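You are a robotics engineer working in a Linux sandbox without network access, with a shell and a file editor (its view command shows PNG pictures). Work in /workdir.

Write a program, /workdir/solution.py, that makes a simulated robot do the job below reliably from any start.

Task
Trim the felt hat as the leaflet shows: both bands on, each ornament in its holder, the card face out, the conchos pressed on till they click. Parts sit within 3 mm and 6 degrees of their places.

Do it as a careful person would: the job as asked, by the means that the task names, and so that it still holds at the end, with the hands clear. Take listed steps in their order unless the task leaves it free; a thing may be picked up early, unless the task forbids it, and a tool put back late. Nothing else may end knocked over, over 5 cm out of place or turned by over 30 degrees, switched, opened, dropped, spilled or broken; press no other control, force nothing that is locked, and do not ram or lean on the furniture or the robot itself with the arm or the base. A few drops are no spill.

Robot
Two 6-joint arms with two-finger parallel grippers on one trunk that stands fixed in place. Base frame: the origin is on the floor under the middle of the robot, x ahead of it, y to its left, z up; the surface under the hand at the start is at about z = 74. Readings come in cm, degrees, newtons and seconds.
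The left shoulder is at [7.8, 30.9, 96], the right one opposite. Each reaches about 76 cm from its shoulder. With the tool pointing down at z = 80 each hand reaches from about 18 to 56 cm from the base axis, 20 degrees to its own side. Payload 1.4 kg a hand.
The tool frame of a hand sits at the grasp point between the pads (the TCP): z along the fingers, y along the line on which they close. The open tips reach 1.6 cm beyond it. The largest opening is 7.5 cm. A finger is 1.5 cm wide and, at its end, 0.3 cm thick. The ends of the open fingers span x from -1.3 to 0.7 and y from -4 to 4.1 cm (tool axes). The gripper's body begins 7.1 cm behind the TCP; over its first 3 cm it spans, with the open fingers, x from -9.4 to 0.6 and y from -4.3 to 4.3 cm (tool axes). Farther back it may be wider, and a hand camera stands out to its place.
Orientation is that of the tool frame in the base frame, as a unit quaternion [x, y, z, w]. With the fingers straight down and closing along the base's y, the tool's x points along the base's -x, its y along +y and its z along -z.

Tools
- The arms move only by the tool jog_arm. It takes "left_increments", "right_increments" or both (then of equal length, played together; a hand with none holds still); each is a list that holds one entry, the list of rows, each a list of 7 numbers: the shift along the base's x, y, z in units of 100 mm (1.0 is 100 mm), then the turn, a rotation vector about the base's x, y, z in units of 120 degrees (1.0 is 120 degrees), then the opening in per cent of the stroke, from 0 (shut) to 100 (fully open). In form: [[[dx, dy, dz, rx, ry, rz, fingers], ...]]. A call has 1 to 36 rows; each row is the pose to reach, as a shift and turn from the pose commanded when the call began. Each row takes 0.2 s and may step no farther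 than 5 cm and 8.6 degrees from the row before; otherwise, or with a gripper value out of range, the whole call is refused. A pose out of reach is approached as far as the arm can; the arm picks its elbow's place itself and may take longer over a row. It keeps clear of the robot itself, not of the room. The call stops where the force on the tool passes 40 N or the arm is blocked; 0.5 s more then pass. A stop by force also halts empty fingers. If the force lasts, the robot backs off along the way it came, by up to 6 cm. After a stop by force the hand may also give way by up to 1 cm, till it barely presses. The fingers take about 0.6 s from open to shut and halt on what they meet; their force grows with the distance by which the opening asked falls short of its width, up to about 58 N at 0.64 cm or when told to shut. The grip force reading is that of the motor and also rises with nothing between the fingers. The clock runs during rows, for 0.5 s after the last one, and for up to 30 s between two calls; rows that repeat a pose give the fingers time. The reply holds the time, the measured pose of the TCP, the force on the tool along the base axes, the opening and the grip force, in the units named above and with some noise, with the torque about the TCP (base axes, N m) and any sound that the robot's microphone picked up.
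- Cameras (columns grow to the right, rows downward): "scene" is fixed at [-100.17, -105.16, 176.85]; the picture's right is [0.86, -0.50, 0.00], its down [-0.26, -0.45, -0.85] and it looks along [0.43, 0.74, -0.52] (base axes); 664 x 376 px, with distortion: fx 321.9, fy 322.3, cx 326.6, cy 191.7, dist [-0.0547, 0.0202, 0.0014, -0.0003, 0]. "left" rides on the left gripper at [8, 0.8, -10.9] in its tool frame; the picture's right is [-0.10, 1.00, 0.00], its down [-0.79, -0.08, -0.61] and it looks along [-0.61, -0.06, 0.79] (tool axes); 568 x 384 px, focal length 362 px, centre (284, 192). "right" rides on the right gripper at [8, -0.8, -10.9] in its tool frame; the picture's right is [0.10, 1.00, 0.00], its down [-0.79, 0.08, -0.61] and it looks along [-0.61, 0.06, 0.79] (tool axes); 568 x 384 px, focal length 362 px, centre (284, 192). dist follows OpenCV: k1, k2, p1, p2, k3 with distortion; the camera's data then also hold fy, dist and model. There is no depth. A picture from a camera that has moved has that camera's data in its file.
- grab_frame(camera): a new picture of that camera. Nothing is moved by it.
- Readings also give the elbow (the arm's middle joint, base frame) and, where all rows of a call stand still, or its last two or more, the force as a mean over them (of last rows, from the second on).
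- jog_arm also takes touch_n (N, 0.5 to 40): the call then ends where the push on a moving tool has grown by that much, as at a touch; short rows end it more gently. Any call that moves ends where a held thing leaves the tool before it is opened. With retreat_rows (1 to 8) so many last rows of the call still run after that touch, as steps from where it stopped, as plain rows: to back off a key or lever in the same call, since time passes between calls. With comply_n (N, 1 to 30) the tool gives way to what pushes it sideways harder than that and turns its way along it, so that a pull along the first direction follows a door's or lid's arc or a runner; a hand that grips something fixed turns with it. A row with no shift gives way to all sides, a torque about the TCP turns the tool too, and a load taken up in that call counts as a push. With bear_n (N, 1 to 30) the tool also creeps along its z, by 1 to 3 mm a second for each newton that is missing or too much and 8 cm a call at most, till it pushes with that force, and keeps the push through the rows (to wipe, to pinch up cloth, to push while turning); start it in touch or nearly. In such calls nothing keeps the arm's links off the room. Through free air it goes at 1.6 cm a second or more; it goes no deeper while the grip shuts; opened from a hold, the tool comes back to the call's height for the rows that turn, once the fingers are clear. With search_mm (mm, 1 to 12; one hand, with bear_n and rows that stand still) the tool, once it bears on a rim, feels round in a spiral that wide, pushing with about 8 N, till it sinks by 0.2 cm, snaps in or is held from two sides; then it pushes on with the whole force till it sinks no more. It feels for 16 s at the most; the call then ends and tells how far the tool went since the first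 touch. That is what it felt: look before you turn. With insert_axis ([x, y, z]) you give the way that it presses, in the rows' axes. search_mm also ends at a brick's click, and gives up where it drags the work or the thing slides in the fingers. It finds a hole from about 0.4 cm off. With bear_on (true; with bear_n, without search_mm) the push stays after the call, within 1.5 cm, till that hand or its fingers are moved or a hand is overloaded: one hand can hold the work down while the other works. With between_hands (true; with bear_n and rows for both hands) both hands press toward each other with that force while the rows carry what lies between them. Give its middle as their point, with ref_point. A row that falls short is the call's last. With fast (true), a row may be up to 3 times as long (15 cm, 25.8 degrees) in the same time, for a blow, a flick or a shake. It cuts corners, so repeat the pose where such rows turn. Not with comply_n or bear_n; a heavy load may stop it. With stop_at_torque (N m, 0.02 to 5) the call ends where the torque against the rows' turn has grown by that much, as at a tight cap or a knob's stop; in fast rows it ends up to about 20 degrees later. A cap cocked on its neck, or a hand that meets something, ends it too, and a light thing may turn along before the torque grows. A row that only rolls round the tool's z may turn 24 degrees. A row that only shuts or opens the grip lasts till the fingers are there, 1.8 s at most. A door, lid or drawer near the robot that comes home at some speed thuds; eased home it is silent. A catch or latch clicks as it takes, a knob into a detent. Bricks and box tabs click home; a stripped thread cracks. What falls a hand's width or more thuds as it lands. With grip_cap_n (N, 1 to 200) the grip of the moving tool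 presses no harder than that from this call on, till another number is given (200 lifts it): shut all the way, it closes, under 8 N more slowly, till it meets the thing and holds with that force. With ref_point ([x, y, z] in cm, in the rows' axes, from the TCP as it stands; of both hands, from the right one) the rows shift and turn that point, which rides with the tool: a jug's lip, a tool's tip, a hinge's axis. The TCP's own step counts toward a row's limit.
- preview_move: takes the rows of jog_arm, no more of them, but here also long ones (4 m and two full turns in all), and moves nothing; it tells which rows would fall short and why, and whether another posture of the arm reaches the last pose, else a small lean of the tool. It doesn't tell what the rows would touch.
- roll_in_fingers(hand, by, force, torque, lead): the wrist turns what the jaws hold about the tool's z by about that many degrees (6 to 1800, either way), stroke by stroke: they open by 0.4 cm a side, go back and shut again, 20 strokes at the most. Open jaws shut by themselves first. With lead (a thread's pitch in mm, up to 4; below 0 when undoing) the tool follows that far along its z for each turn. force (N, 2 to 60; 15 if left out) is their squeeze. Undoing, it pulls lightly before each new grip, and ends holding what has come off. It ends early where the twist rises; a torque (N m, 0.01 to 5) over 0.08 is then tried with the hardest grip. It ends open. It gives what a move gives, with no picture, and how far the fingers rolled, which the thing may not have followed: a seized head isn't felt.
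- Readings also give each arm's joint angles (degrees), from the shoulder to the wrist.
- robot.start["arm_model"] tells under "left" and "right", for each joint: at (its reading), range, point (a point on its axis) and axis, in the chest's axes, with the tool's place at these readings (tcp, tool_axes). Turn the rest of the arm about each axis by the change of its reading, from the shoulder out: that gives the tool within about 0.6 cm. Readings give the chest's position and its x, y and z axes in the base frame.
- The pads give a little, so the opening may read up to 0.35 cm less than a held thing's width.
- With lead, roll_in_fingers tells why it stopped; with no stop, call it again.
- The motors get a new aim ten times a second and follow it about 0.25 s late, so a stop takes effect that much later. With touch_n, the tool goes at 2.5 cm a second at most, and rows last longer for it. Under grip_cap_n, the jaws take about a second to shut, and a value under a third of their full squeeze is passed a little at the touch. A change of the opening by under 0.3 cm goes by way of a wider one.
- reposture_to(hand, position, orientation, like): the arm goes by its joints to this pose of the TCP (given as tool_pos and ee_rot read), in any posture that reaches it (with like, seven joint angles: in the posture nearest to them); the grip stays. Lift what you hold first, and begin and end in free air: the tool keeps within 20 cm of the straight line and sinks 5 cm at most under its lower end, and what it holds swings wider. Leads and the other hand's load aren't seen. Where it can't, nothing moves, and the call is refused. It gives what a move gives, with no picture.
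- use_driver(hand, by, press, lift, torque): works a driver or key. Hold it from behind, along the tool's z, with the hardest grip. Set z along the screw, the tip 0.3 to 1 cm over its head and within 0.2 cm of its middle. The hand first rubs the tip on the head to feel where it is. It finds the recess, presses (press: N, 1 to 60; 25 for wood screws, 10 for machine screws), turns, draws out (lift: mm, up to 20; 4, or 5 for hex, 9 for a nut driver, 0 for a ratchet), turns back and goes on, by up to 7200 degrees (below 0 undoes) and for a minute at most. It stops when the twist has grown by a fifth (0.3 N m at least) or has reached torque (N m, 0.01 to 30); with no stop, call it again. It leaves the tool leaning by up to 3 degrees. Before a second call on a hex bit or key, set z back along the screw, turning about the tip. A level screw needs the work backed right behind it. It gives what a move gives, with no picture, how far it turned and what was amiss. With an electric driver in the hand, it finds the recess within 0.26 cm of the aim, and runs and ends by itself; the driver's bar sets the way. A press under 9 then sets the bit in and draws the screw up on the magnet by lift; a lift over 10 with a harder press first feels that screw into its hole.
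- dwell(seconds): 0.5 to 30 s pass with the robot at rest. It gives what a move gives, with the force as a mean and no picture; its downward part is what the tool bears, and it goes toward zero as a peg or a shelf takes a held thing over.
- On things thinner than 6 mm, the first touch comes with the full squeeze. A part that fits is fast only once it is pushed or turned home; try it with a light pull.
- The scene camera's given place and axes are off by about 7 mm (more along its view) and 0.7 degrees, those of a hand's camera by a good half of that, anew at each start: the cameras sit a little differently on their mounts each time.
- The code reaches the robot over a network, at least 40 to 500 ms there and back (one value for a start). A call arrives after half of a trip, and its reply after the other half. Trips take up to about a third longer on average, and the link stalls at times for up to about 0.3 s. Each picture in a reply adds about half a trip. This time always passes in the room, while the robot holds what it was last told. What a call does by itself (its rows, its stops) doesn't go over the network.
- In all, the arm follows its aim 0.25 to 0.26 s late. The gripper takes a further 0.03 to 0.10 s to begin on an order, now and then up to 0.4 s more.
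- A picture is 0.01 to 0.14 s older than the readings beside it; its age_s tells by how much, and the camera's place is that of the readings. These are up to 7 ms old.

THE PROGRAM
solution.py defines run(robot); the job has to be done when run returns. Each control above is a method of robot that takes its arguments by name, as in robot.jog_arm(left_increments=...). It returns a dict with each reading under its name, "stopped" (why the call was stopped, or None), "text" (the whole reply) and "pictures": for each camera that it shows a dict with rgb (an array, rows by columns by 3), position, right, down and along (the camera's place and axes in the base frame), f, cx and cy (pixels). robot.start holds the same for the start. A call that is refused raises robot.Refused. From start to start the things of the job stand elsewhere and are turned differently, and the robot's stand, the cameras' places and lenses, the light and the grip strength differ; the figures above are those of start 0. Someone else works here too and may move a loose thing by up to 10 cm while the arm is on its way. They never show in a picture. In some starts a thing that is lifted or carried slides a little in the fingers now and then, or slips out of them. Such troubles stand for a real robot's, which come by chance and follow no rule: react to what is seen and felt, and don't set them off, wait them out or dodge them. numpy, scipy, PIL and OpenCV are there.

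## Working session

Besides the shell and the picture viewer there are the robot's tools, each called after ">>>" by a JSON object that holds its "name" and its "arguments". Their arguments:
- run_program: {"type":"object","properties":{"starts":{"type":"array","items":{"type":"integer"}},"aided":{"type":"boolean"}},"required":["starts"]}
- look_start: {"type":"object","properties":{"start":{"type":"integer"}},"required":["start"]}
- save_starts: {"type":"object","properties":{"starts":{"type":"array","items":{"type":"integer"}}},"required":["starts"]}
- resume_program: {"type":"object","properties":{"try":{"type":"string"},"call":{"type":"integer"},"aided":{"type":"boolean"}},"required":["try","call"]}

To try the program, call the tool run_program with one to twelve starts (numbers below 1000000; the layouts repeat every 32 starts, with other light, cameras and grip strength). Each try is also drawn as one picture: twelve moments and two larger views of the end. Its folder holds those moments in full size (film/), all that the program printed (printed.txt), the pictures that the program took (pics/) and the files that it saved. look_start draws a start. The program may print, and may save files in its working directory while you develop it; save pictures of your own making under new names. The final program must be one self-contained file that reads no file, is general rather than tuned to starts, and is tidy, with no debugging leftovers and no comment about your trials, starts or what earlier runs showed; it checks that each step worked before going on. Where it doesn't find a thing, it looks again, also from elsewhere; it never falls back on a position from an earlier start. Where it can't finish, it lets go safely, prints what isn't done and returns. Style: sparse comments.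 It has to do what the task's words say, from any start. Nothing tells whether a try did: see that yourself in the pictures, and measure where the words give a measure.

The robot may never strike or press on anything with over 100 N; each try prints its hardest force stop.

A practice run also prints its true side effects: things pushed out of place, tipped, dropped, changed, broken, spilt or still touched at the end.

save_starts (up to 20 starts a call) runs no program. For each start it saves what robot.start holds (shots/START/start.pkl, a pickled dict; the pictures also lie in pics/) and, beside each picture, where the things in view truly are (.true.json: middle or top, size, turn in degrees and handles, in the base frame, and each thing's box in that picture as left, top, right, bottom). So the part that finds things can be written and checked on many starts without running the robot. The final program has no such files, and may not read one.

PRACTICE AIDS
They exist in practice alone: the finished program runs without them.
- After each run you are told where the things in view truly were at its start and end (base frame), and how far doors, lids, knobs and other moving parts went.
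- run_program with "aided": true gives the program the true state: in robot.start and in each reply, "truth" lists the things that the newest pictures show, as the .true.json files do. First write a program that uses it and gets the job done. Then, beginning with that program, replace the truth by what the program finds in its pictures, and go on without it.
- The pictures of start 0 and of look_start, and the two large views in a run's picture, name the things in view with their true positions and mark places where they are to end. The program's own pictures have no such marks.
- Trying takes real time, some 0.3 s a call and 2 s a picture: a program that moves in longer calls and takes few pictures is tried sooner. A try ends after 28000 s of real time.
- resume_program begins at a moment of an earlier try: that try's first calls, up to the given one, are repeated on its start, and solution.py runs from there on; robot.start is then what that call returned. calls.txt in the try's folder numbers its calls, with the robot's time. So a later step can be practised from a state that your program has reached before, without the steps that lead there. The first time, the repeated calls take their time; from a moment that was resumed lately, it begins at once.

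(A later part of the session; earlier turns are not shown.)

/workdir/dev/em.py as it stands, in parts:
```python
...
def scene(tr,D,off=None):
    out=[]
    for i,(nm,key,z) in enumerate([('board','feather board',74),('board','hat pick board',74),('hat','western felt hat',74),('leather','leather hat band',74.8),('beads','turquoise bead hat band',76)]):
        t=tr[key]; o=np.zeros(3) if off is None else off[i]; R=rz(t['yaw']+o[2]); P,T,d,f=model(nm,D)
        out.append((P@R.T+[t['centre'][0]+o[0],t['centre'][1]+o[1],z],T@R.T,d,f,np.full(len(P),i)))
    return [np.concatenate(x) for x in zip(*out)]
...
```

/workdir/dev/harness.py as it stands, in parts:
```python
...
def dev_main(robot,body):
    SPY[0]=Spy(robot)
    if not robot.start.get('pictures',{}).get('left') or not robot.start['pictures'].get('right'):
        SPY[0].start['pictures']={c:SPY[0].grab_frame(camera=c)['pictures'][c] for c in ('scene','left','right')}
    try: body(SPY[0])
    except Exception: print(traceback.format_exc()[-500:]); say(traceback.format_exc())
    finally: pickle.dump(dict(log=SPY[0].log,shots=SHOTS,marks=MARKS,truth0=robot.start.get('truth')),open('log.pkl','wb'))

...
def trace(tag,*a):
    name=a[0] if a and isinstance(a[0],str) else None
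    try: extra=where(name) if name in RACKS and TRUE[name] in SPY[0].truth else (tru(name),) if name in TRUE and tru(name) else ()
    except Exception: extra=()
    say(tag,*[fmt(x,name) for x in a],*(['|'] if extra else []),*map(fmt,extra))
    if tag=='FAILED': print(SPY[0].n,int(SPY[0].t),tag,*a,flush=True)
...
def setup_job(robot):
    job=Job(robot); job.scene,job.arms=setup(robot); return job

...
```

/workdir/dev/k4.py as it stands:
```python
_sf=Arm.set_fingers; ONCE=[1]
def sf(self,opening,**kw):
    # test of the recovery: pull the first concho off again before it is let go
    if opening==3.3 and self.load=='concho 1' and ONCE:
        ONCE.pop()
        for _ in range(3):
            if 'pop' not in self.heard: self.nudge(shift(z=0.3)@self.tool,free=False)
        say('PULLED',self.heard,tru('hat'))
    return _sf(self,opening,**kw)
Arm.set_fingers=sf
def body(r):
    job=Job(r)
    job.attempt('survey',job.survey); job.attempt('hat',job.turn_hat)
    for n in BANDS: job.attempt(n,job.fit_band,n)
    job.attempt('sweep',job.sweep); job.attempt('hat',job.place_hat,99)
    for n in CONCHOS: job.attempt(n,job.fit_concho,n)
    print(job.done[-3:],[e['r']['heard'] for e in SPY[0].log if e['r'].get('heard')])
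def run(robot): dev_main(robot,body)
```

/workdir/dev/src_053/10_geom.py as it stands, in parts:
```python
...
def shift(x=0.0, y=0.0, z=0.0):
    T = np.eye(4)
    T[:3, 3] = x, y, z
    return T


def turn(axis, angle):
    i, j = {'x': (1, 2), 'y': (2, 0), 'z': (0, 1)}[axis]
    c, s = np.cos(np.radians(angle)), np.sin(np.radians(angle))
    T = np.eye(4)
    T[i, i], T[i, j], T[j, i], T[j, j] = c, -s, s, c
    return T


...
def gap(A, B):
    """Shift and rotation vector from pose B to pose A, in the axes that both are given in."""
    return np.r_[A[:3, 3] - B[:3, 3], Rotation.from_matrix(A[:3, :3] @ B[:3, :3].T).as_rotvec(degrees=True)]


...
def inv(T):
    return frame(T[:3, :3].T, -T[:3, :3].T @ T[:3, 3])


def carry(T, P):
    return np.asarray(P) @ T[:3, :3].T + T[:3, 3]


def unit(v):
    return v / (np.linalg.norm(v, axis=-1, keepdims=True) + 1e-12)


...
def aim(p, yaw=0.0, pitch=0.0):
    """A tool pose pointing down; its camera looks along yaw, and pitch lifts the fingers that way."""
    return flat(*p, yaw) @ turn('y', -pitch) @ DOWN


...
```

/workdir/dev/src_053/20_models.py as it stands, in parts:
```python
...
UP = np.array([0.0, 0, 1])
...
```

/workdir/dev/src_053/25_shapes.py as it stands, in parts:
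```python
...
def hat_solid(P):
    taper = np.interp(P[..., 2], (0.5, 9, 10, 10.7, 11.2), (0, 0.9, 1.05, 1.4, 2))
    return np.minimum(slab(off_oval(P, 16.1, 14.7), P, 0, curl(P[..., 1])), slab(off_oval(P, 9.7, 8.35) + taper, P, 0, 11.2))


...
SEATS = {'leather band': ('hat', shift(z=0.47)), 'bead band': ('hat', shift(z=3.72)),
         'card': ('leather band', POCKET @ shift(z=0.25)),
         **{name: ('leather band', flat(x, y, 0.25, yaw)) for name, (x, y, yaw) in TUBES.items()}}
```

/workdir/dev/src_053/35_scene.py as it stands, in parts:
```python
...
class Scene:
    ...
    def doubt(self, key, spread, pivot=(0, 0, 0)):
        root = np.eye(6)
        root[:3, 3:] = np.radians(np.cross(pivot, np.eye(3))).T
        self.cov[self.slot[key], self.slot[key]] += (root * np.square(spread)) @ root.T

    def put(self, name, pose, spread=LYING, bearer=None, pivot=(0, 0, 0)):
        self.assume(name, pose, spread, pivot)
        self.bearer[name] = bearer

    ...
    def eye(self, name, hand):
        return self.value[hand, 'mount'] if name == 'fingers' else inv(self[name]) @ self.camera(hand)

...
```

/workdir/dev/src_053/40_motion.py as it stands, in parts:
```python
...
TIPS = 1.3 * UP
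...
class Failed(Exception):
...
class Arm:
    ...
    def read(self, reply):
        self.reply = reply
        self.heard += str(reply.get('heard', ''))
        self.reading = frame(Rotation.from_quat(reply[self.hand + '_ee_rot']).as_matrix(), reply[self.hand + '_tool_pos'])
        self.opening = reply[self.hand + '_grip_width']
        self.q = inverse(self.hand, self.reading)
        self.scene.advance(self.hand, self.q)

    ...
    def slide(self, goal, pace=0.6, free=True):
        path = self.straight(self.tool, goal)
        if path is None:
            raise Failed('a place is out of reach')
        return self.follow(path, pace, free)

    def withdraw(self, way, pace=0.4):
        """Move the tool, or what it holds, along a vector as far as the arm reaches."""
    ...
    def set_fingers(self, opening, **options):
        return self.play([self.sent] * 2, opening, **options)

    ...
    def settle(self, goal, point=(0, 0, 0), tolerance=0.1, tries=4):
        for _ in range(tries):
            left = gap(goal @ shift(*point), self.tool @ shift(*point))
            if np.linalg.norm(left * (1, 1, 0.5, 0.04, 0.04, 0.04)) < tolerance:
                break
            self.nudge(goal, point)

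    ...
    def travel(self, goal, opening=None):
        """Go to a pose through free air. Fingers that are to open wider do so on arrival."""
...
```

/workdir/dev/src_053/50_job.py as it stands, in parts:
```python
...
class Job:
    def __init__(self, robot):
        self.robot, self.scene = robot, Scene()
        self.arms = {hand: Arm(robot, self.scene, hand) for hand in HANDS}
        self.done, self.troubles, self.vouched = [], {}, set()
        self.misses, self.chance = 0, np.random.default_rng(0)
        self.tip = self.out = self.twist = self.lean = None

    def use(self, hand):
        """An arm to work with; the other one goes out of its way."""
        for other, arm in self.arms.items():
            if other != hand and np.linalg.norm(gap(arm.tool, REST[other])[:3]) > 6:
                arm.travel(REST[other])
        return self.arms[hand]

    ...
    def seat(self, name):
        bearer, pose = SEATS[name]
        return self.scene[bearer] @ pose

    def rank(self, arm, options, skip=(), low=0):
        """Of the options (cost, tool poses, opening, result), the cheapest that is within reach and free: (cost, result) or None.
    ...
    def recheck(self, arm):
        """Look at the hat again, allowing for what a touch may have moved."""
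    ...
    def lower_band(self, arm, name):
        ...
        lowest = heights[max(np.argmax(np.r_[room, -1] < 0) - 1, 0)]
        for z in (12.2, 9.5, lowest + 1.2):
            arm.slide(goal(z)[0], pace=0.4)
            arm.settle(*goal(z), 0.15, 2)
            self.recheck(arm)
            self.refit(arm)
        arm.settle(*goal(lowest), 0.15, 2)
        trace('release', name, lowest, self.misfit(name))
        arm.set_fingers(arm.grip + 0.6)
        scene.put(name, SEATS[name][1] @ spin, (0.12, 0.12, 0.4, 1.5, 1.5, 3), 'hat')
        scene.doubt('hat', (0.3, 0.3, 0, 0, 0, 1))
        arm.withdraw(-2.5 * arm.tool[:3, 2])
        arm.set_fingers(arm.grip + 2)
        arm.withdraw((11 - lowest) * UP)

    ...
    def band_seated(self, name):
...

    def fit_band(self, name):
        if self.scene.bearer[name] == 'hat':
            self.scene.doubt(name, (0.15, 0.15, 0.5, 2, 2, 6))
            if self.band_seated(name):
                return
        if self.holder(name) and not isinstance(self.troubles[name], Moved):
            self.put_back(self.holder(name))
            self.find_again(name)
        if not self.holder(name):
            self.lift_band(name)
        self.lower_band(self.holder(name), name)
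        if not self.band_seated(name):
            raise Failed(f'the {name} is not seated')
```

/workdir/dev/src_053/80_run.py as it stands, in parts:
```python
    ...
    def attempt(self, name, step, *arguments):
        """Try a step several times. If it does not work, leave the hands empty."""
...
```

View /workdir/tmp/a.png

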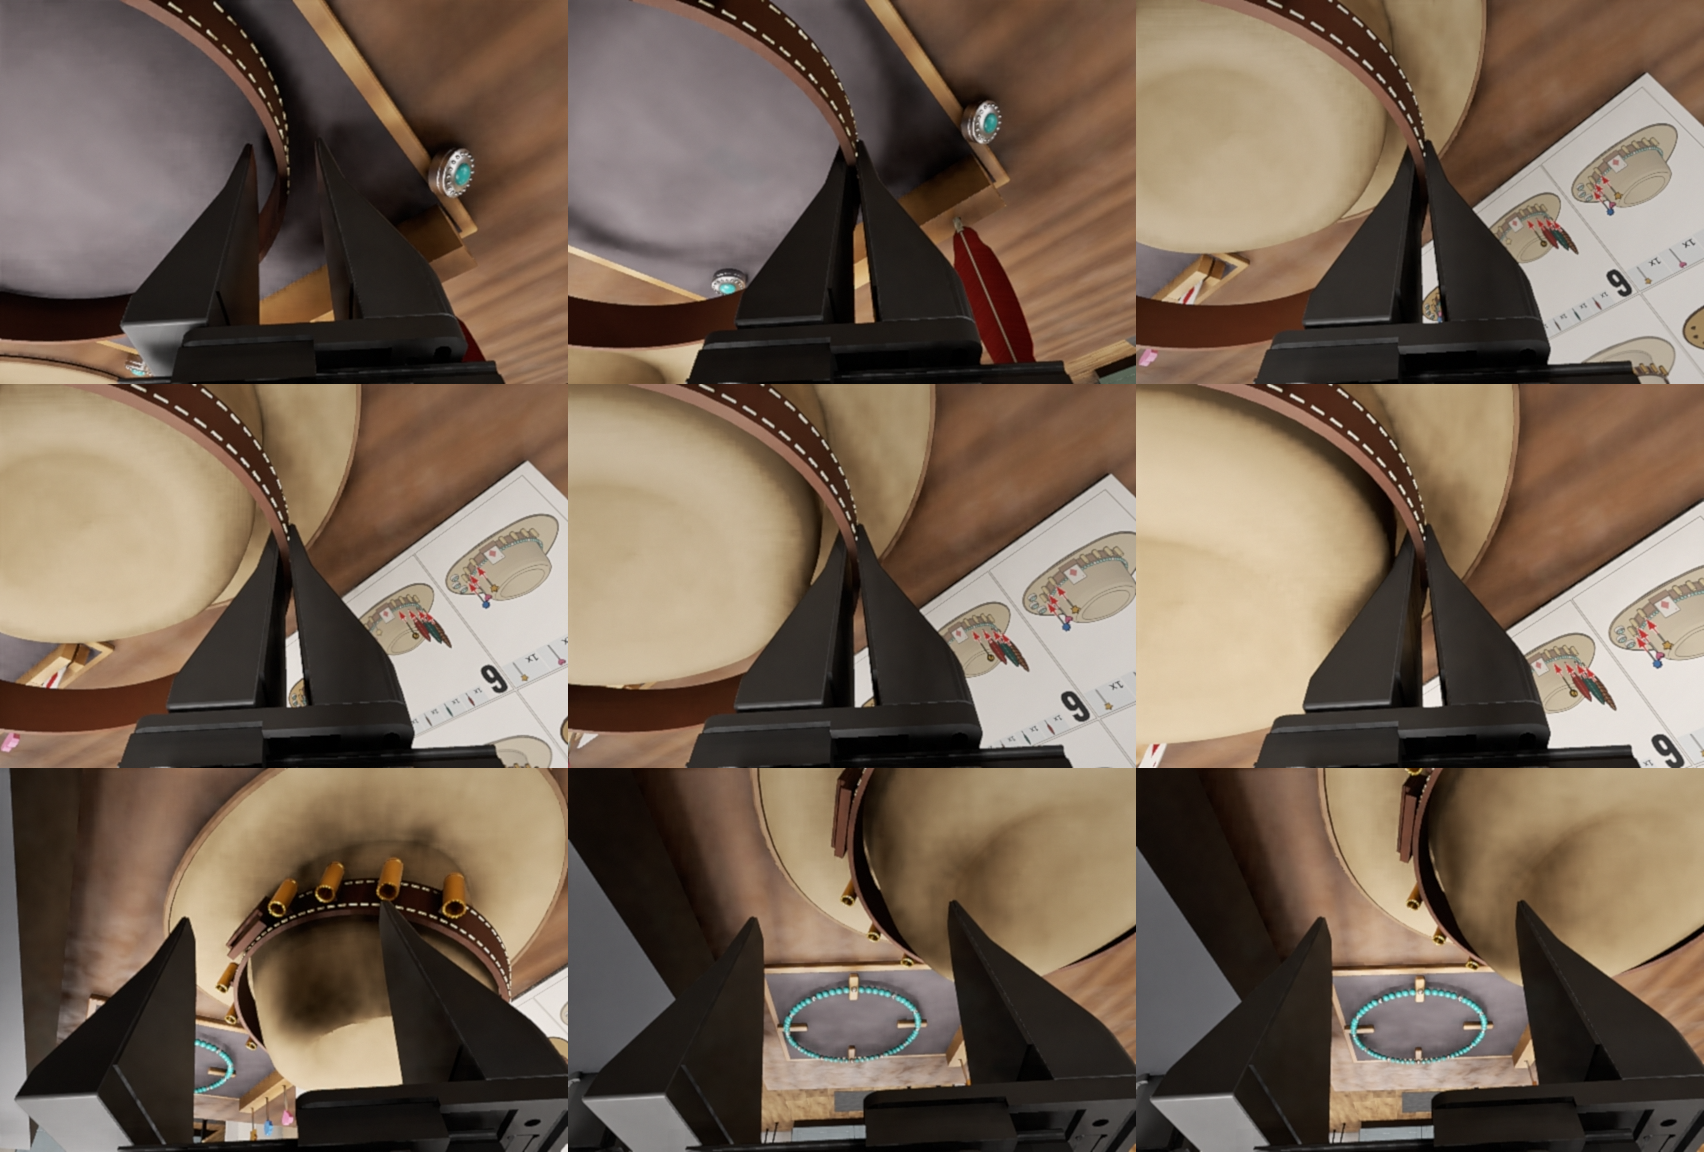

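```bash
cd /workdir && cat > solution.py <<'E'
def run(robot):
    print({k: robot.start[k] for k in ('left_tool_pos', 'left_wrist_force', 'left_grip_width')})
    r = robot.grab_frame(camera='left')
    for t in r['truth']:
        if 'leather' in str(t) or 'western' in str(t): print(t)
E
sed -n 196,288p dev/src/50_job.py; sed -n 333,364p dev/src/50_job.py; cat dev/src/35_scene.py | head -210
```

```text
    # ------------------------------------------------------------ finding things

    def glance(self, arm, x, y, z, yaw, pitch):
        if slack(arm.joints_for(aim((x, y, z), yaw, pitch))) > 0.5:
            arm.travel(aim((x, y, z), yaw, pitch), STROKE)
        arm.look()
        self.scene.track('fingers', arm.picture)
        return arm.picture

    def find(self, name, centre, radius, yaws, pictures=(), spread=LYING):
        """Locate a thing in these pictures or, failing that, in new ones from other sides."""
        pictures, turns = list(pictures), [0, 45, -45, 80, -80]
        while len(pictures) < 2 or not self.scene.locate(name, pictures[-5:], centre, radius, yaws, spread):
            if not turns:
                raise Failed(f'the {name} is not to be found')
            arm = next((arm for arm in self.arms.values() if arm.load), self.arms['left' if centre[1] > 3 else 'right'])
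            yaw = arm.bearing(centre) + turns.pop(0)
            if self.use(arm.hand).view(centre, (yaw, yaw - 15, yaw + 15), 32, 36, list(KINDS), 94) is not None:
                pictures.append(arm.picture)
        trace('found', name, self.scene[name][:3, 3], heading(self.scene[name]))

    def find_again(self, name):
        """Search round the place where a thing was. If it still lies there, later pictures need not prove it."""
        before = self.scene[name]
        x, y, yaws = *before[:2, 3], heading(before) + 7 * np.arange(-5 - self.misses, 6 + self.misses)
        radius = 11 + 3 * self.misses
        if name in BANDS:
            self.find(name, np.array([x, y, TABLE + (0.7 if name == 'leather band' else 1.5)]), radius, ANY_YAW, (), (1, 1, 0.6, 2, 2, 5))
        else:
            self.find(name, np.array([x, y, TABLE]), radius, yaws)
        if name == 'hat' and 'hat' in self.done:
            self.find_hat_front()
        if np.linalg.norm((self.scene[name] - before)[:2, 3]) < 1.2:
            self.vouched.add(name)

    def survey(self):
        scene, pictures = self.scene, {}
        for hand, side, board, band, z in (('left', 1, 'feather board', 'leather band', 0.8), ('right', -1, 'pick board', 'bead band', 2)):
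            arm = self.use(hand)
            pictures[hand] = [self.glance(arm, *view) for view in SURVEY[hand][:4]]
            self.find(board, np.array([36, 31 * side - 9, TABLE]), 18, FRONT + np.arange(-36, 37, 6), pictures[hand])
            for name, (rack, x) in RACKS.items():
                if rack == board:
                    scene.put(name, shift(x, 11.78, 0.8), (0.06, 0.06, 0.02, 2.5, 2.5, 4), board)
            self.find(band, carry(scene[board], (0, -4, z)), 16, ANY_YAW, pictures[hand], LOOSE)
            pictures[hand] += [self.glance(arm, *view) for view in SURVEY[hand][4:]]
        between = (scene['feather board'] + scene['pick board'])[:3, 3] / 2
        self.find('hat', between + (5, 0, 0), 16, ANY_YAW, pictures['left'][4:5] + pictures['right'][3:])
        behind = np.array([68, between[1], TABLE])
        scene.locate('leaflet', pictures['left'][5:] + pictures['right'][4:], behind, 12, FRONT + np.arange(-24, 25, 4))
        trace('leaflet', 'leaflet' in scene and (scene['leaflet'][:3, 3], heading(scene['leaflet'])))

    def sight_studs(self, side, bands=()):
        """Look for the bare studs on one side of the hat; they tell how it is turned. These bands stay where they were seen."""
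        scene, there = self.scene, self.scene['hat'] @ turn('z', side)
        studs = carry(there, (13.5, 0, 0.5))
        arm = self.use('left' if studs[1] > 3 else 'right')
        yaws = sorted(arm.bearing(studs) + np.arange(-90, 91, 30), key=lambda yaw: abs(wrap(yaw - heading(there) - 180)))
        seen = arm.view(studs, yaws, 15, 24, CONCHOS, 88)
        if seen is None:
            return False
        marks = scene.stud_marks(arm.picture, [name not in self.done for name in CONCHOS])
        in_place = any(seen[name][0] for name in ('hat', *bands)) or 'hat' in self.vouched
        if bands:
            marks *= in_place * (np.abs(wrap(np.arange(360))) < 11)
        trace('studs', marks.max(), marks.argmax(), seen)
        if marks.max() < 0.075:
            if not in_place:
                raise Moved('hat')
            return False
        spin = turn('z', marks.argmax())
        scene.put('hat', scene['hat'] @ spin, (0.3, 0.3, 0.02, 0.05, 0.05, 1))
        scene.track('hat', arm.picture)
        for name in bands:
            scene.value[name] = inv(spin) @ scene.value[name]
            scene.doubt(name, (0.03, 0.03, 0, 0, 0, 0.8))
            scene.track(name, arm.picture)
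            trace('beneath', name, heading(scene.value[name]), heading(scene['hat']), tru('hat'))
        return True

    def find_studs(self):
        for side in (0, 180, 90, -90):
            self.scene.doubt('hat', (0.1, 0.1, 0, 0, 0, 4))
            if self.sight_studs(side):
                return
        raise Failed('the studs are not to be found')

    def find_hat_front(self):
        if 'leather band' not in self.done:
            return self.find_studs()
        self.scene.doubt('hat', (0.2, 0.2, 0, 0, 0, 6))
        self.view_hat(0)

    def push_hat(self, move):
        """Shift the hat by this much or by a part of it, with the parted fingers against its crown. Returns whether a hand could."""
        scene, hat, options = self.scene, self.scene['hat'], []
        for part, off, pitch, z in itertools.product((1, 0.6), (0, 20, -20, 45, -45), (0, 6, -8), (5.2, 6.5)):
            way = part * carry(turn('z', off), move) * np.cos(np.radians(off))
            grasp = aim(hat[:3, 3] + (z + 1.2) * UP, np.degrees(np.arctan2(-way[1], -way[0])), pitch)
            backs = np.arange(12, 6, -0.1)
            tips = carry(grasp, [(0.7, -2.5, 1.2), (0.7, 2.5, 1.2)]) - backs[:, None, None] * unit(way)
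            touch = shift(*-backs[np.argmax(hat_solid(carry(inv(hat), tips)).min(1) < 0)] * unit(way)) @ grasp
            start, end = shift(*-0.8 * unit(way)) @ touch, shift(*way) @ touch
            if scene.distance(carry(shift(*way) @ hat, BRIM), self.hat_parts()).min() > 0:
                options.append((abs(off) / 20 - 3 * part, [shift(z=7) @ start, start, end], 5, (way, inv(hat) @ start, inv(hat) @ end)))
        plans = [(*plan, hand) for hand, arm in self.arms.items() if (plan := self.rank(arm, options, ['hat'], 0.5))]
        if plans:
            _, (way, start, end), hand = min(plans, key=lambda plan: plan[0])
            trace('push hat', hand, way)
            arm = self.use(hand)
            arm.travel(shift(z=7) @ hat @ start, 5)
            self.recheck(arm)
            arm.slide(scene['hat'] @ start)
            arm.settle(scene['hat'] @ start, tolerance=0.2)
            arm.slide(scene['hat'] @ end, 0.3, False)
            arm.withdraw(-unit(way))
            arm.withdraw(7 * UP)
            self.find_moved_hat(shift(*way) @ scene['hat'])
        return bool(plans)

    def find_moved_hat(self, expected):
        self.scene.put('hat', flat(*expected[:2, 3], TABLE, heading(expected)), (2, 2, 0.02, 0.05, 0.05, 10))
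        self.find('hat', self.scene['hat'][:3, 3], 8, heading(expected) + np.arange(-70, 71, 7))
        self.find_hat_front()


MOUNT = {'left': shift(8.0, 0.79, -10.87) @ turn('z', 95.58) @ turn('x', -37.74),
         'right': shift(8.02, -0.78, -10.96) @ turn('z', 84.44) @ turn('x', -37.77)}
PLAY = np.array([0.15, 0.18, 0.15, 0.25, 0.35, 0.25])
FINGER_TIP = np.array([(0.8, 0.16, 1.2), (0.8, -0.1, 1.2), (-0.4, -0.15, 1), (-3.5, 0, -2.5), (0.8, 0.62, -1.5)])
FINGER_ROOT = np.array([(0.8, 0.62, -1.5), (0.8, 0, -1.5), (-3.5, 0, -2.5), (-8, 0.3, -7), (0.8, 2.6, -6.3)])
LYING = (1.0, 1.0, 0.02, 0.05, 0.05, 5)


class Scene:
    """What is known of the arms and the things. A pose is kept in the frame of the hand or thing that bears it."""

    def __init__(self):
        self.value, self.slot, self.cov = {}, {}, np.zeros((0, 0))
        self.bearer, self.joints = {}, {}
        for hand in HANDS:
            self.assume((hand, 'offset'), np.zeros(6), (0.7, 0.7, 1, 1.8, 1.8, 2.4))
            self.assume((hand, 'play'), np.zeros(6), PLAY)
            self.assume((hand, 'stand'), np.eye(4), (9, 9, 9, 0.1, 0.1, 0.1), BASE[hand])
            self.assume((hand, 'mount'), MOUNT[hand], (0.22, 0.25, 0.45, 0.25, 0.25, 0.25))

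    def copy(self):
        other = Scene.__new__(Scene)
        other.__dict__ = {key: value.copy() for key, value in self.__dict__.items()}
        return other

    def adopt(self, other):
        self.__dict__ = other.__dict__

    def assume(self, key, value, spread, pivot=(0, 0, 0)):
        if key not in self.slot:
            self.slot[key] = slice(len(self.cov), len(self.cov) + 6)
            self.cov = np.pad(self.cov, (0, 6))
        self.value[key] = value
        self.cov[self.slot[key]] = self.cov[:, self.slot[key]] = 0
        self.doubt(key, spread, pivot)

    def doubt(self, key, spread, pivot=(0, 0, 0)):
        root = np.eye(6)
        root[:3, 3:] = np.radians(np.cross(pivot, np.eye(3))).T
        self.cov[self.slot[key], self.slot[key]] += (root * np.square(spread)) @ root.T

    def put(self, name, pose, spread=LYING, bearer=None, pivot=(0, 0, 0)):
        self.assume(name, pose, spread, pivot)
        self.bearer[name] = bearer

    def hand_over(self, name, bearer, spread):
        """Give a thing to another bearer without losing what is known of its place."""
        keys = self.chain(name) + self.chain(bearer)
        pose = inv(self[bearer]) @ self[name]
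        A = self.sensitivity(keys, lambda: inv(self[name]) @ self[bearer])
        slot = self.slot[name]
        self.cov[slot] = A @ self.cov
        self.cov[:, slot] = self.cov @ A.T
        self.value[name], self.bearer[name] = pose, bearer
        self.doubt(name, spread)

    def forget(self, name):
        self.bearer.pop(name, None)

    def __contains__(self, name):
        return name in self.bearer

    def __getitem__(self, name):
        if name in HANDS:
            return self.links(name, self.joints[name])[-1]
        return self[self.bearer[name]] @ self.value[name] if name else np.eye(4)

    def chain(self, name):
        if name in HANDS:
            return [(name, 'stand'), (name, 'offset'), (name, 'play')]
        return [name] + self.chain(self.bearer[name]) if name in self else []

    def error(self, hand):
        return self.value[hand, 'offset'] + self.value[hand, 'play']

    def links(self, hand, q):
        """Where the arm's links truly are at these joint readings."""
        return self.value[hand, 'stand'] @ links(hand, q + self.error(hand))

    def camera(self, hand):
        return self[hand] @ self.value[hand, 'mount']

    def advance(self, hand, q):
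        """The part of the joints' error that depends on posture fades as the arm moves."""
        keep = np.exp(-np.abs(q - self.joints.get(hand, q)).max() / 25 - 0.03)
        play = self.slot[hand, 'play']
        self.joints[hand] = q
        self.value[hand, 'play'] = keep * self.value[hand, 'play']
        self.cov[play] *= keep
        self.cov[:, play] *= keep
        self.doubt((hand, 'play'), PLAY * np.sqrt(1 - keep ** 2))

    def trust_start(self, hand):
        """In the posture in which an arm starts, its fingertips are where they are read; only their direction is off."""
        A = self.sensitivity(self.chain(hand), lambda: inv(self[hand]))[:3]
        self.cov -= self.cov @ A.T @ np.linalg.solve(A @ self.cov @ A.T + 0.2 ** 2 * np.eye(3), A @ self.cov)

    def step(self, key, d):
        value = self.value[key]
        self.value[key] = value @ screw(d) if value.ndim == 2 else value + d

    def distance(self, P, skip=(), within=4, held=False, berth=0.7):
        """Signed distance to the room and the things, with or without those in the hands; true only up to within."""
        d = np.minimum(P[..., 2] - TABLE, robot_solid(P) - berth)
        for name, bearer in self.bearer.items():
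            if (held or bearer not in HANDS) and name not in skip:
                kind, Q = KINDS[name], carry(inv(self[name]), P)
                near = ((Q - kind.middle) ** 2).sum(-1) < (kind.extent + within) ** 2
                if near.any():
                    d[near] = np.minimum(d[near], kind.solid(Q[near]))
        return d

    def clear_line(self, eye, target, skip=(), margin=0.1):
        return self.distance(target + unit(eye - target) * np.geomspace(0.6, 14, 24)[:, None], skip).min() > margin

    def eye(self, name, hand):
        return self.value[hand, 'mount'] if name == 'fingers' else inv(self[name]) @ self.camera(hand)

    def sensitivity(self, keys, view):
        """How the state moves a thing, in its own frame, relative to the pose that view() gives in that frame."""
        before, A = view(), np.zeros((6, len(self.cov)))
        for key in set(keys):
            value = self.value[key]
            for k in range(6):
                self.step(key, np.eye(6)[k] * 1e-4)
                T = before @ inv(view())
                A[:, self.slot[key].start + k] = 1e4 * np.r_[T[:3, 3], np.degrees([T[2, 1], T[0, 2], T[1, 0]])]
                self.value[key] = value
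        return A

    def seen_motion(self, name, hand):
        return self.sensitivity(self.chain(name) + self.chain(hand) + [(hand, 'mount')], lambda: self.eye(name, hand))

    def free_pixels(self, picture):
        if picture.free is None:
            mask = np.ones(picture.size[::-1], np.uint8)
            mask[300:] = mask[:2] = mask[:, :2] = mask[:, -2:] = 0
            for side, part in itertools.product((1, -1), (FINGER_TIP, FINGER_ROOT)):
                Q = carry(inv(self.value[picture.hand, 'mount']), (part + (0, picture.opening / 2, 0)) * (1, side, 1))
                cv2.fillConvexPoly(mask, cv2.convexHull(picture.project(Q).astype(np.int32)), 0)
            picture.free = cv2.erode(mask, np.ones((7, 7), np.uint8)) > 0
        return picture.free

    def in_view(self, name, picture, eye):
        if name == 'fingers':
            return finger_edges(picture.opening)
        edges = KINDS[name].edges
        ray = unit(eye[:3, 3] - edges[:, :3])
        seen = picture.look_up(self.free_pixels(picture), picture.project(carry(inv(eye), edges[:, :3])))
        seen &= faces(edges, ray) & (np.abs((ray * edges[:, 3:6]).sum(1)) < 0.985)
        edges, ray = edges[seen], ray[seen]
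        P = edges[:, :3] + edges[:, 18:19] * unit(np.cross(edges[:, 3:6], ray))
        P = P[:, None] + ray[:, None] * np.geomspace(0.35, 16, 22)[:, None]
        others = self.distance(carry(self.camera(picture.hand) @ inv(eye), P), [name], 0, True)
        return edges[np.minimum(others, KINDS[name].solid(P)).min(1, initial=1) > -0.08]

    def track(self, name, picture):
        """Fit a thing to a picture. Returns how many of its edge points were found, and how many should show."""
        hand = picture.hand
        self.advance(hand, picture.q)
        start = self.eye(name, hand)
        edges = self.in_view(name, picture, start)
        if len(edges) < 8:
            return 0, 0
        A = self.seen_motion(name, hand)
        S = A @ self.cov @ A.T + 1e-8 * np.eye(6)
        u, normal, J = sight(edges, start, picture)
        blur = np.sqrt(np.einsum('mij,jk,mik->m', J, S, J).mean())
        move, reach = np.zeros(6), (6, 4, 3) if name == 'hat' else (3, 2, 2)
        if blur > 2:
            draws = np.random.default_rng(0).standard_normal((1200, 6))
            root, best, some = np.linalg.cholesky(S), np.zeros(6), slice(0, None, len(edges) // 90 + 1)
            for scale, smooth in ((1.2, 3), (0.4, 2), (0.15, 1.2)):
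                z = np.r_[[best], best + draws * scale]
                score = picture.response(edges[some], u[some] + np.einsum('mij,kj->kmi', J[some], z @ root.T), normal[some], smooth).sum(1)
                best = z[(score - 0.1 * (z * z).sum(1)).argmax()]
            move, reach = root @ best, (6, 4, *reach[-3 + (name == 'hat'):])
            edges = self.in_view(name, picture, inv(screw(move)) @ start)
            if len(edges) < 8:
                return 0, 0
        prior, trust, slop = np.linalg.inv(S), edges[:, 19] / (1 + edges[:, 19].sum() / 60), edges[:, 19] ** -0.5
        for pixels in reach:
            u, normal, J = sight(edges, inv(screw(move)) @ start, picture)
            miss, strength = picture.find_edges(edges, u, normal, pixels, 0.65 * (name == 'hat'))
            J = (J * normal[..., None]).sum(1)
            d = np.zeros(6)
            for _ in range(3):
                weight = trust * (strength > 0.08) / (1 + ((miss - J @ d) / np.maximum(pixels / 4, 0.7 * slop)) ** 2)
                information = J.T @ (J * weight[:, None])
                d = np.linalg.solve(information + prior, J.T @ (weight * miss) - prior @ move)
            move = gap(screw(move) @ screw(d), np.eye(4))
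        found = int(((strength > 0.08) & (np.abs(miss - J @ d) < 0.9 * slop)).sum())
        if found >= max(12 if blur > 2 else 6, 0.45 * len(edges)) and move @ prior @ move < 30:
            self.absorb(name, hand, inv(screw(move)) @ start, information)
            return found, len(edges)
        return 0, len(edges)

    def absorb(self, name, hand, eye, information):
        for _ in range(2):
            A = self.seen_motion(name, hand)
            gain = self.cov @ A.T
            S = A @ gain + 1e-8 * np.eye(6)
            d = gain @ np.linalg.solve(S, gap(self.eye(name, hand) @ inv(eye), np.eye(4)))
            for key, slot in self.slot.items():
                self.step(key, d[slot])
        self.cov = self.cov - gain @ np.linalg.solve(np.eye(6) + information @ S, information) @ gain.T
        self.cov = (self.cov + self.cov.T) / 2

    def watch(self, picture):
```

>>> {"name": "resume_program", "arguments": {"try": "053_start543", "call": 58, "aided": true}}

```text
start 543: the program ran to its end; ended at 162 s after 1 calls; force stops 0; side effects: trim band is still touched; trim hat is still touched; picture: runs/054_start543/film.png
truly, at the start (base frame, cm): western felt hat middle [35.6, -8.9, 79.6], turned -89.0 degrees; leather hat band middle [27.3, 26.0, 76.2], turned -97.0 degrees; turquoise bead hat band middle [28.4, -40.1, 76.0], turned -89.0 degrees; barred pheasant feather middle [42.9, 27.3, 82.6], turned -97.0 degrees; teal feather middle [41.8, 15.8, 82.0], turned -97.0 degrees; red feather middle [43.6, 33.1, 81.4], turned -97.0 degrees; dried button flower middle [42.2, 21.6, 80.3], turned -97.0 degrees; heart hat pick middle [44.8, -36.8, 78.5], turned -89.0 degrees; daisy hat pick middle [44.8, -42.6, 78.6],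 turned -89.0 degrees; small playing card middle [44.4, -31.1, 77.8], turned -89.0 degrees; silver concho middle [41.3, 37.7, 75.1], turned -171.0 degrees; silver concho middle [39.5, 11.5, 75.0], turned 8.0 degrees; silver concho middle [37.9, 16.8, 75.3], turned 85.0 degrees; feather board middle [31.0, 26.0, 75.9], turned -97.0 degrees; hat pick board middle [32.9, -40.0, 75.5], turned -89.0 degrees; hat trimming leaflet middle [68.0, -6.1, 87.3], turned -81.0 degrees
truly, at the end (base frame, cm): western felt hat middle [35.6, -9.0, 79.6], turned -89.0 degrees; leather hat band middle [35.2, -8.6, 80.0], turned -91.0 degrees; turquoise bead hat band middle [28.4, -40.1, 76.0], turned -89.0 degrees; barred pheasant feather middle [42.9, 27.3, 82.6], turned -97.0 degrees; teal feather middle [41.8, 15.8, 82.0], turned -97.0 degrees; red feather middle [43.6, 33.1, 81.4], turned -97.0 degrees; star hat pick middle [45.0, -48.3, 78.7], turned -89.0 degrees; heart hat pick middle [44.8, -36.8, 78.5], turned -89.0 degrees; daisy hat pick middle [44.8, -42.6, 78.6], turned -89.0 degrees; small playing card middle [44.4, -31.1, 77.8], turned -89.0 degrees; feather board middle [31.0, 26.0, 75.9], turned -97.0 degrees; hat trimming leaflet middle [68.0, -6.1, 87.3], turned -81.0 degrees; hat pick board middle [32.9, -40.0, 75.5], turned -89.0 degrees
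{'left_tool_pos': [39.87, -1.59, 82.5], 'left_wrist_force': [1.4, 0.7, -0.4], 'left_grip_width': 0.99}
{'name': 'western felt hat', 'centre': [35.6, -9.0, 79.6], 'size': [32.2, 29.4, 11.2], 'yaw': -89.0, 'tilt': 0, 'foot_top_z': [74.0, 85.2]}
{'name': 'leather hat band', 'centre': [35.2, -8.6, 80.0], 'size': [22.1, 18.6, 2.8], 'yaw': -91.0, 'tilt': 9, 'foot_top_z': [76.8, 83.2]}
```

>>> {"name": "resume_program", "arguments": {"try": "053_start543", "call": 61, "aided": true}}

```text
start 543: the program ran to its end; ended at 169 s after 1 calls; force stops 0; side effects: none; picture: runs/055_start543/film.png
truly, at the start (base frame, cm): western felt hat middle [35.6, -8.9, 79.6], turned -89.0 degrees; leather hat band middle [27.3, 26.0, 76.2], turned -97.0 degrees; turquoise bead hat band middle [28.4, -40.1, 76.0], turned -89.0 degrees; barred pheasant feather middle [42.9, 27.3, 82.6], turned -97.0 degrees; teal feather middle [41.8, 15.8, 82.0], turned -97.0 degrees; red feather middle [43.6, 33.1, 81.4], turned -97.0 degrees; dried button flower middle [42.2, 21.6, 80.3], turned -97.0 degrees; heart hat pick middle [44.8, -36.8, 78.5], turned -89.0 degrees; daisy hat pick middle [44.8, -42.6, 78.6], turned -89.0 degrees; small playing card middle [44.4, -31.1, 77.8], turned -89.0 degrees; silver concho middle [41.3, 37.7, 75.1], turned -171.0 degrees; silver concho middle [39.5, 11.5, 75.0], turned 8.0 degrees; silver concho middle [37.9, 16.8, 75.3], turned 85.0 degrees; feather board middle [31.0, 26.0, 75.9], turned -97.0 degrees; hat pick board middle [32.9, -40.0, 75.5], turned -89.0 degrees; hat trimming leaflet middle [68.0, -6.1, 87.3], turned -81.0 degrees
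truly, at the end (base frame, cm): western felt hat middle [36.1, -8.7, 79.6], turned -90.0 degrees; leather hat band middle [34.8, -8.9, 81.1], turned -95.0 degrees; turquoise bead hat band middle [28.4, -40.1, 76.0], turned -89.0 degrees; barred pheasant feather middle [42.9, 27.3, 82.6], turned -97.0 degrees; teal feather middle [41.8, 15.8, 82.0], turned -97.0 degrees; red feather middle [43.6, 33.1, 81.4], turned -97.0 degrees; star hat pick middle [45.0, -48.3, 78.7], turned -89.0 degrees; heart hat pick middle [44.8, -36.8, 78.5], turned -89.0 degrees; daisy hat pick middle [44.8, -42.6, 78.6], turned -89.0 degrees; small playing card middle [44.4, -31.1, 77.8], turned -89.0 degrees; hat pick board middle [32.9, -40.0, 75.5], turned -89.0 degrees; hat trimming leaflet middle [68.0, -6.1, 87.3], turned -81.0 degrees; feather board middle [31.0, 26.0, 75.9], turned -97.0 degrees
{'left_tool_pos': [39.64, -2.09, 91.3], 'left_wrist_force': [-7.1, 9.7, -2.5], 'left_grip_width': 2.3}
{'name': 'western felt hat', 'centre': [36.1, -8.7, 79.6], 'size': [32.2, 29.4, 11.2], 'yaw': -90.0, 'tilt': 0, 'foot_top_z': [74.0, 85.2]}
{'name': 'leather hat band', 'centre': [34.8, -8.9, 81.1], 'size': [22.1, 18.6, 2.8], 'yaw': -95.0, 'tilt': 22, 'foot_top_z': [75.6, 86.6]}
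```

```bash
cd /workdir && cp dev/solution_053.py solution.py && grep -n "def hat_solid" -B12 -A45 dev/src/2*.py | cut -d- -f3- | cut -c1-170 | head -120; grep -n "^KINDS" -A16 dev/src/*.py | cut -c1-200; grep -n "^SEATS" -A6 dev/src/*.py | cut -c1-200
```

```text
def off_oval(P, a, b):
    x, y = P[..., 0] + 1e-6, P[..., 1]
    r = np.hypot(x / a, y / b)
    return (r - 1) * r / np.hypot(x / a ** 2, y / b ** 2)


def slab(side, P, low, high):
    up = np.maximum(low - P[..., 2], P[..., 2] - high)
    return np.hypot(np.maximum(side, 0), np.maximum(up, 0)) + np.minimum(np.maximum(side, up), 0)


dev/src/25_shapes.py:20:def hat_solid(P):
    taper = np.interp(P[..., 2], (0.5, 9, 10, 10.7, 11.2), (0, 0.9, 1.05, 1.4, 2))
    return np.minimum(slab(off_oval(P, 16.1, 14.7), P, 0, curl(P[..., 1])), slab(off_oval(P, 9.7, 8.35) + taper, P, 0, 11.2))


def board_solid(top):
    return lambda P: np.minimum(box(P, (-12.5, -15, 0), (12.5, 15, 0.85)), box(P, (-11.7, 10.55, 0), (11.7, 13, top)))


def pick_board_solid(P):
    Q = np.abs(P - (0, -4.5, 0))
    blocks = np.minimum(box(Q, (7.6, -1, 0), (11.7, 0.55, 1.7)), box(Q, (-1, 6.2, 0), (0.55, 10.3, 1.7)))
    return np.minimum(board_solid(3.0)(P), blocks)


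def leather_solid(P):
    tubes = np.min([np.hypot(P[..., 0] - x, P[..., 1] - y) for x, y, _ in TUBES.values()], 0) - 0.55
    wall = np.abs(off_oval(P, 10.01, 8.65) + 0.105 * np.clip(P[..., 2], 0, 3)) - 0.19
    return np.minimum(slab(np.minimum(wall, tubes), P, 0, 2.8), box(P, (-1.67, -9.78, 0.2), (2.87, -8.6, 2.3)))


def bead_solid(P):
    return np.hypot(off_oval(P, 9.97, 8.61), P[..., 2]) - 0.4


def ornament_solid(neck, width, depth, length):
    return lambda P: np.minimum(box(P, (-width, -depth, neck), (width, depth, length)),
                                slab(np.hypot(P[..., 0], P[..., 1]) - 0.08, P, 0, neck))


def concho_solid(P):
    return slab(np.hypot(P[..., 0], P[..., 1]) - 1.2, P, 0, 0.8)


def leaflet_solid(P):
    lean = (np.abs(P[..., 1]) - 9.7) * 0.94 + P[..., 2] * 0.34
    return np.maximum(np.maximum(lean, np.abs(P[..., 0]) - 21), P[..., 2] - 26.5)


def robot_solid(P):
    """The platform and the shoulders."""
    shoulders = slab(np.hypot(P[..., 0] - 6, np.abs(P[..., 1]) - 30) - 7, P, 0, 104)
    return np.minimum(box(P, (-30, -38, 79.6), (15, 38, 87.5)), shoulders)


class Kind:
dev/src/25_shapes.py:86:KINDS = {
dev/src/25_shapes.py-87-    'hat': Kind(hat_edges(), hat_solid),
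dev/src/25_shapes.py-88-    'leather band': Kind(leather_edges(), leather_solid,
dev/src/25_shapes.py-89-                         np.r_[oval(10, 8.65, 0.2, 24)[0], [(1.03 * x, 1.03 * y, 0.4) for x, y, _ in TUBES.values()]]),
dev/src/25_shapes.py-90-    'bead band': Kind(bead_edges(), bead_solid, oval(9.97, 8.61, 0, 24)[0], 0.4),
dev/src/25_shapes.py-91-    'feather board': Kind(board_edges(3.82), board_solid(3.8)),
dev/src/25_shapes.py-92-    'pick board': Kind(board_edges(3.02), pick_board_solid),
dev/src/25_shapes.py-93-    'leaflet': Kind(leaflet_edges(), leaflet_solid, enough=25),
dev/src/25_shapes.py-94-    'card': ornament([card_edges()], 0, 1.9, 0.05, 6),
dev/src/25_shapes.py-95-    'flower': ornament([ball((0, 0, 10), 1.08, 'flower', 10), stem(8.8)], 9, 1.05, 1.05, 11),
dev/src/25_shapes.py-96-    **{name: ornament([feather_edges(name, length)], 4.2, 1.2, 0.1, length) for name, length in FEATHERS.items()},
dev/src/25_shapes.py-97-    **{name: ornament([plate(outline, 0.28, name, 2), stem(5.5)], 5.7, 1.05, 0.3, outline[:, 1].max())
dev/src/25_shapes.py-98-       for name, outline in PICKS.items()},
dev/src/25_shapes.py-99-    **{name: Kind(concho_edges(), concho_solid, oval(0.8, 0.8, 0.4, 6)[0], 0.4, 10)
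dev/src/25_shapes.py-100-       for name in CONCHOS}}
dev/src/25_shapes.py-101-RACKS = {'red': ('feather board', -8.7), 'pheasant': ('feather board', -2.9), 'flower': ('feather board', 2.9),
dev/src/25_shapes.py-102-         'teal': ('feather board', 8.7), 'card': ('pick board', -8.7), 'heart': ('pick board', -2.9),
dev/src/25_shapes.py:104:SEATS = {'leather band': ('hat', shift(z=0.47)), 'bead band': ('hat', shift(z=3.72)),
dev/src/25_shapes.py-105-         'card': ('leather band', POCKET @ shift(z=0.25)),
dev/src/25_shapes.py-106-         **{name: ('leather band', flat(x, y, 0.25, yaw)) for name, (x, y, yaw) in TUBES.items()}}
dev/src/25_shapes.py-107-
```

```bash
cd /workdir && export OMP_NUM_THREADS=1 && python3 - <<'E'
p='dev/src/50_job.py'
s=open(p).read()
def rep(a,b):
    global s
    assert s.count(a)==1,a
    s=s.replace(a,b)
rep("self.tip = self.out = self.twist = self.lean = None","self.tip = self.out = self.twist = self.lean = self.release = None")
rep('''        arm.set_fingers(arm.grip + 0.6)
        scene.put(name, SEATS[name][1] @ spin,''','''        arm.set_fingers(arm.grip + 0.6)
        self.release = spin, unit((inv(scene['hat']) @ arm.tool)[:3, 3] * (1, 1, 0))
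        scene.put(name, SEATS[name][1] @ spin,''')
rep('''    def fit_band(self, name):
        if self.scene.bearer[name] == 'hat':
            self.scene.doubt(name, (0.15, 0.15, 0.5, 2, 2, 6))
            if self.band_seated(name):
                return
''','''    def stroke_band(self, name):
        """Run the shut fingers down the crown to free a band that hangs askew, first where it was let go. Returns whether a hand could."""
        scene, (spin, out), options = self.scene, self.release, []
        out, radii = carry(turn('z', (0, 0, 35, -35, 180)[self.misses]), out), np.arange(11, 5, -0.05)[:, None]
        profile = [radii[np.argmax(hat_solid(radii * out + min(z, 11.15) * UP) < 0)] * out + z * UP
                   for z in (15, 12.5, 11.4, 10.7, 10, 9, 7, 5.5)]
        for yaw, pitch in itertools.product((0, 25, -25, 50, -50, 75, -75), (0, 6, -8, -20)):
            poses = [aim(point, np.degrees(np.arctan2(out[1], out[0])) + yaw, pitch) @ shift(-0.65, 0, -1.42) for point in profile]
            options.append((abs(yaw) / 25 + abs(pitch) / 15, [scene['hat'] @ shift(*0.8 * out) @ T for T in poses[::7]], 0, poses))
        plans = [(*plan, hand) for hand, arm in self.arms.items() if (plan := self.rank(arm, options, [name]))]
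        if plans:
            _, poses, hand = min(plans, key=lambda plan: plan[0])
            trace('stroke', name, hand, [_])
            arm = self.use(hand)
            arm.travel(scene['hat'] @ poses[0], 0)
            self.recheck(arm)
            arm.settle(scene['hat'] @ poses[0], TIPS, 0.15, 3)
            for T in poses[1:]:
                if arm.reply[hand + '_wrist_force'][2] < 20:
                    arm.slide(scene['hat'] @ T, 0.3, False)
                    trace('down', name, carry(inv(scene['hat'] @ T) @ arm.tool, TIPS) - TIPS, arm.reply[hand + '_wrist_force'])
            scene.put(name, SEATS[name][1] @ spin, (0.15, 0.15, 0.5, 2, 2, 5), 'hat')
            scene.doubt('hat', (0.3, 0.3, 0, 0, 0, 1))
            arm.withdraw(scene['hat'][:3, :3] @ (1.5 * out) + UP)
            arm.withdraw(8 * UP)
        return bool(plans)

    def fit_band(self, name):
        if self.scene.bearer[name] == 'hat':
            self.scene.doubt(name, (0.15, 0.15, 0.5, 2, 2, 6))
            if self.band_seated(name) or (self.stroke_band(name) and self.band_seated(name)):
                return
''')
open(p,'w').write(s)
E
sed -n '/^def setup(robot)/,/^def setup_job/p' dev/k4.py >/dev/null; grep -c "def setup" dev/harness.py dev/k4.py
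cat > dev/k5.py <<'E'
Job.misfit=lambda self,name: gap(inv(self.seat(name)) @ self.scene[name], np.eye(4))
def body(r):
    job=setup_job(r); sc=job.scene; job.done+=['survey','hat']
    sc.put('leather band',SEATS['leather band'][1],(0.12,0.12,0.4,1.5,1.5,3),'hat')
    job.release=np.eye(4),unit(carry(inv(sc['hat']),(39.87,-1.59,82.5))*(1,1,0))
    first=[1]
    def step():
        if first: first.pop(); raise Failed('x')
        job.fit_band('leather band')
    print(job.attempt('leather band',step))
def run(robot): dev_main(robot,body)
E
dev/build.sh k5; grep -n "def slide" -B45 dev/src/40_motion.py | cut -d- -f2- | head -60; grep -n "def nudge" -A32 dev/src/40_motion.py | cut -d- -f2-
```

```text
dev/harness.py:2
dev/k4.py:0
2467 solution.py
            stop = self.reply['stopped'] or ('short' in self.reply['text'] and 'a row fell short')
            if stop:
                self.anchor()
            if self.load and self.asked == 0 and (self.opening < 0.5 * self.grip - 0.04 or 'left the' in str(stop)):
                name = self.load
                self.scene.hand_over(name, None, np.zeros(6))
                raise Dropped(name)
            if stop:
                return stop
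        return None

    def anchor(self):
        """After a stop the arm's command is unknown, so it is sent to the pose in which it stands."""
        self.sent, self.trim, self.adrift = self.reading, 0.9, False
        position, orientation, joints = (self.reply[f'{self.hand}_{key}'] for key in ('tool_pos', 'ee_rot', 'joint angles'))
        try:
            self.read(self.robot.reposture_to(hand=self.hand, position=position, orientation=orientation, like=joints))
        except self.robot.Refused:
            self.adrift = True

    def follow(self, path, pace=1.0, free=True, strain=0.0):
        """Run along a joint path. Each joint's command leads by its friction and by a bias that is learnt in free air."""
        poses, last = [], self.q
        for q in path:
            speed = max(np.linalg.norm(gap(forward(self.hand, q), forward(self.hand, last))[:3]) / 2.2, np.abs(q - last).max() / 6)
            n = int(speed / pace) + 1
            lead = self.bias + strain + friction(q) * np.clip((q - last) / 0.05, -1, 1)
            poses += [forward(self.hand, last + (q - last) * k / n + lead) for k in range(1, n + 1)]
            last = q
        stop = self.play(poses + poses[-1:] * (min(2, len(poses) - 1) + 3 * (last[2] < 48)))
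        if free and not stop:
            self.bias = np.clip(self.bias + self.trim * np.clip(last - self.q, -1.2 * self.trim, 1.2 * self.trim), -2, 2)
            self.trim = max(0.25, 0.7 * self.trim)
        return stop

    def relax(self):
        """Stop pressing, without moving."""
        self.follow([self.q], free=False)

    def straight(self, start, goal):
        d = gap(goal, start)
        n = int(max(np.linalg.norm(d[:3]), np.linalg.norm(d[3:]) / 4)) + 1
        path = [self.joints_for(moved(start, d * k / n)) for k in range(1, n + 1)]
        return path if min(map(slack, path)) > 0.5 else None

177:    def slide(self, goal, pace=0.6, free=True):
214:    def nudge(self, goal, point=(0, 0, 0), free=True):
        """One small step that brings a point of the tool to its goal, by as few joints as will do: each adds jitter."""
        weight = np.array([1, 1, 0.6, 0.06, 0.06, 0.06])
        J, options = self.jacobian(point) * weight[:, None], []
        want = gap(goal @ shift(*point), self.tool @ shift(*point)) * weight
        for used in itertools.product((0, 1), repeat=6):
            part = J * used
            change = np.linalg.solve(part.T @ part + 3e-4 * np.eye(6), part.T @ want)
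            options.append((np.sum((J @ change - want) ** 2) + 0.7 * np.sum((part * JITTER) ** 2), change))
        return self.follow([self.q + min(options, key=lambda option: option[0])[1]], free=free)

    def settle(self, goal, point=(0, 0, 0), tolerance=0.1, tries=4):
        for _ in range(tries):
            left = gap(goal @ shift(*point), self.tool @ shift(*point))
            if np.linalg.norm(left * (1, 1, 0.5, 0.04, 0.04, 0.04)) < tolerance:
                break
            self.nudge(goal, point)

    def clearance(self, joints, opening, cargo=(), skip=(), low=0):
        """The least distance between the arm, with what it carries, and the room, for each posture."""
        postures = list(zip(joints, np.broadcast_to(opening, len(joints))))
        balls = np.array([arm_balls(self.scene.links(self.hand, q), width, cargo, low) for q, width in postures])
        body = np.array([body_room(forward(self.hand, q), width) for q, width in postures])
        return np.minimum((self.scene.distance(balls[..., :3], skip, berth=-1) - balls[..., 3]).min(1), 1.5 * body - 0.45)

    def cargo(self):
        if not self.load:
            return ()
        balls = KINDS[self.load].balls
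        return np.c_[carry(self.scene.value[self.load], balls[:, :3]), balls[:, 3]]

    def waypoints(self, T, count, rng):
        """Postures above and behind a pose."""
```

>>> {"name": "resume_program", "arguments": {"try": "053_start543", "call": 89, "aided": true}}

```text
start 543: the program ran to its end; ended at 313 s after 45 calls; force stops 0; side effects: none; picture: runs/056_start543/film.png
truly, at the start (base frame, cm): western felt hat middle [35.6, -8.9, 79.6], turned -89.0 degrees; leather hat band middle [27.3, 26.0, 76.2], turned -97.0 degrees; turquoise bead hat band middle [28.4, -40.1, 76.0], turned -89.0 degrees; barred pheasant feather middle [42.9, 27.3, 82.6], turned -97.0 degrees; teal feather middle [41.8, 15.8, 82.0], turned -97.0 degrees; red feather middle [43.6, 33.1, 81.4], turned -97.0 degrees; dried button flower middle [42.2, 21.6, 80.3], turned -97.0 degrees; heart hat pick middle [44.8, -36.8, 78.5], turned -89.0 degrees; daisy hat pick middle [44.8, -42.6, 78.6], turned -89.0 degrees; small playing card middle [44.4, -31.1, 77.8], turned -89.0 degrees; silver concho middle [41.3, 37.7, 75.1], turned -171.0 degrees; silver concho middle [39.5, 11.5, 75.0], turned 8.0 degrees; silver concho middle [37.9, 16.8, 75.3], turned 85.0 degrees; feather board middle [31.0, 26.0, 75.9], turned -97.0 degrees; hat pick board middle [32.9, -40.0, 75.5], turned -89.0 degrees; hat trimming leaflet middle [68.0, -6.1, 87.3], turned -81.0 degrees
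truly, at the end (base frame, cm): western felt hat middle [36.1, -8.7, 79.6], turned -90.0 degrees; leather hat band middle [35.5, -8.7, 75.9], turned -90.0 degrees; turquoise bead hat band middle [28.4, -40.1, 76.0], turned -89.0 degrees; barred pheasant feather middle [42.9, 27.3, 82.6], turned -97.0 degrees; teal feather middle [41.8, 15.8, 82.0], turned -97.0 degrees; red feather middle [43.6, 33.1, 81.4], turned -97.0 degrees; hat pick board middle [32.9, -40.0, 75.5], turned -89.0 degrees; feather board middle [31.0, 26.0, 75.9], turned -97.0 degrees; hat trimming leaflet middle [68.0, -6.1, 87.3], turned -81.0 degrees
15 249 FAILED leather band x
True
```

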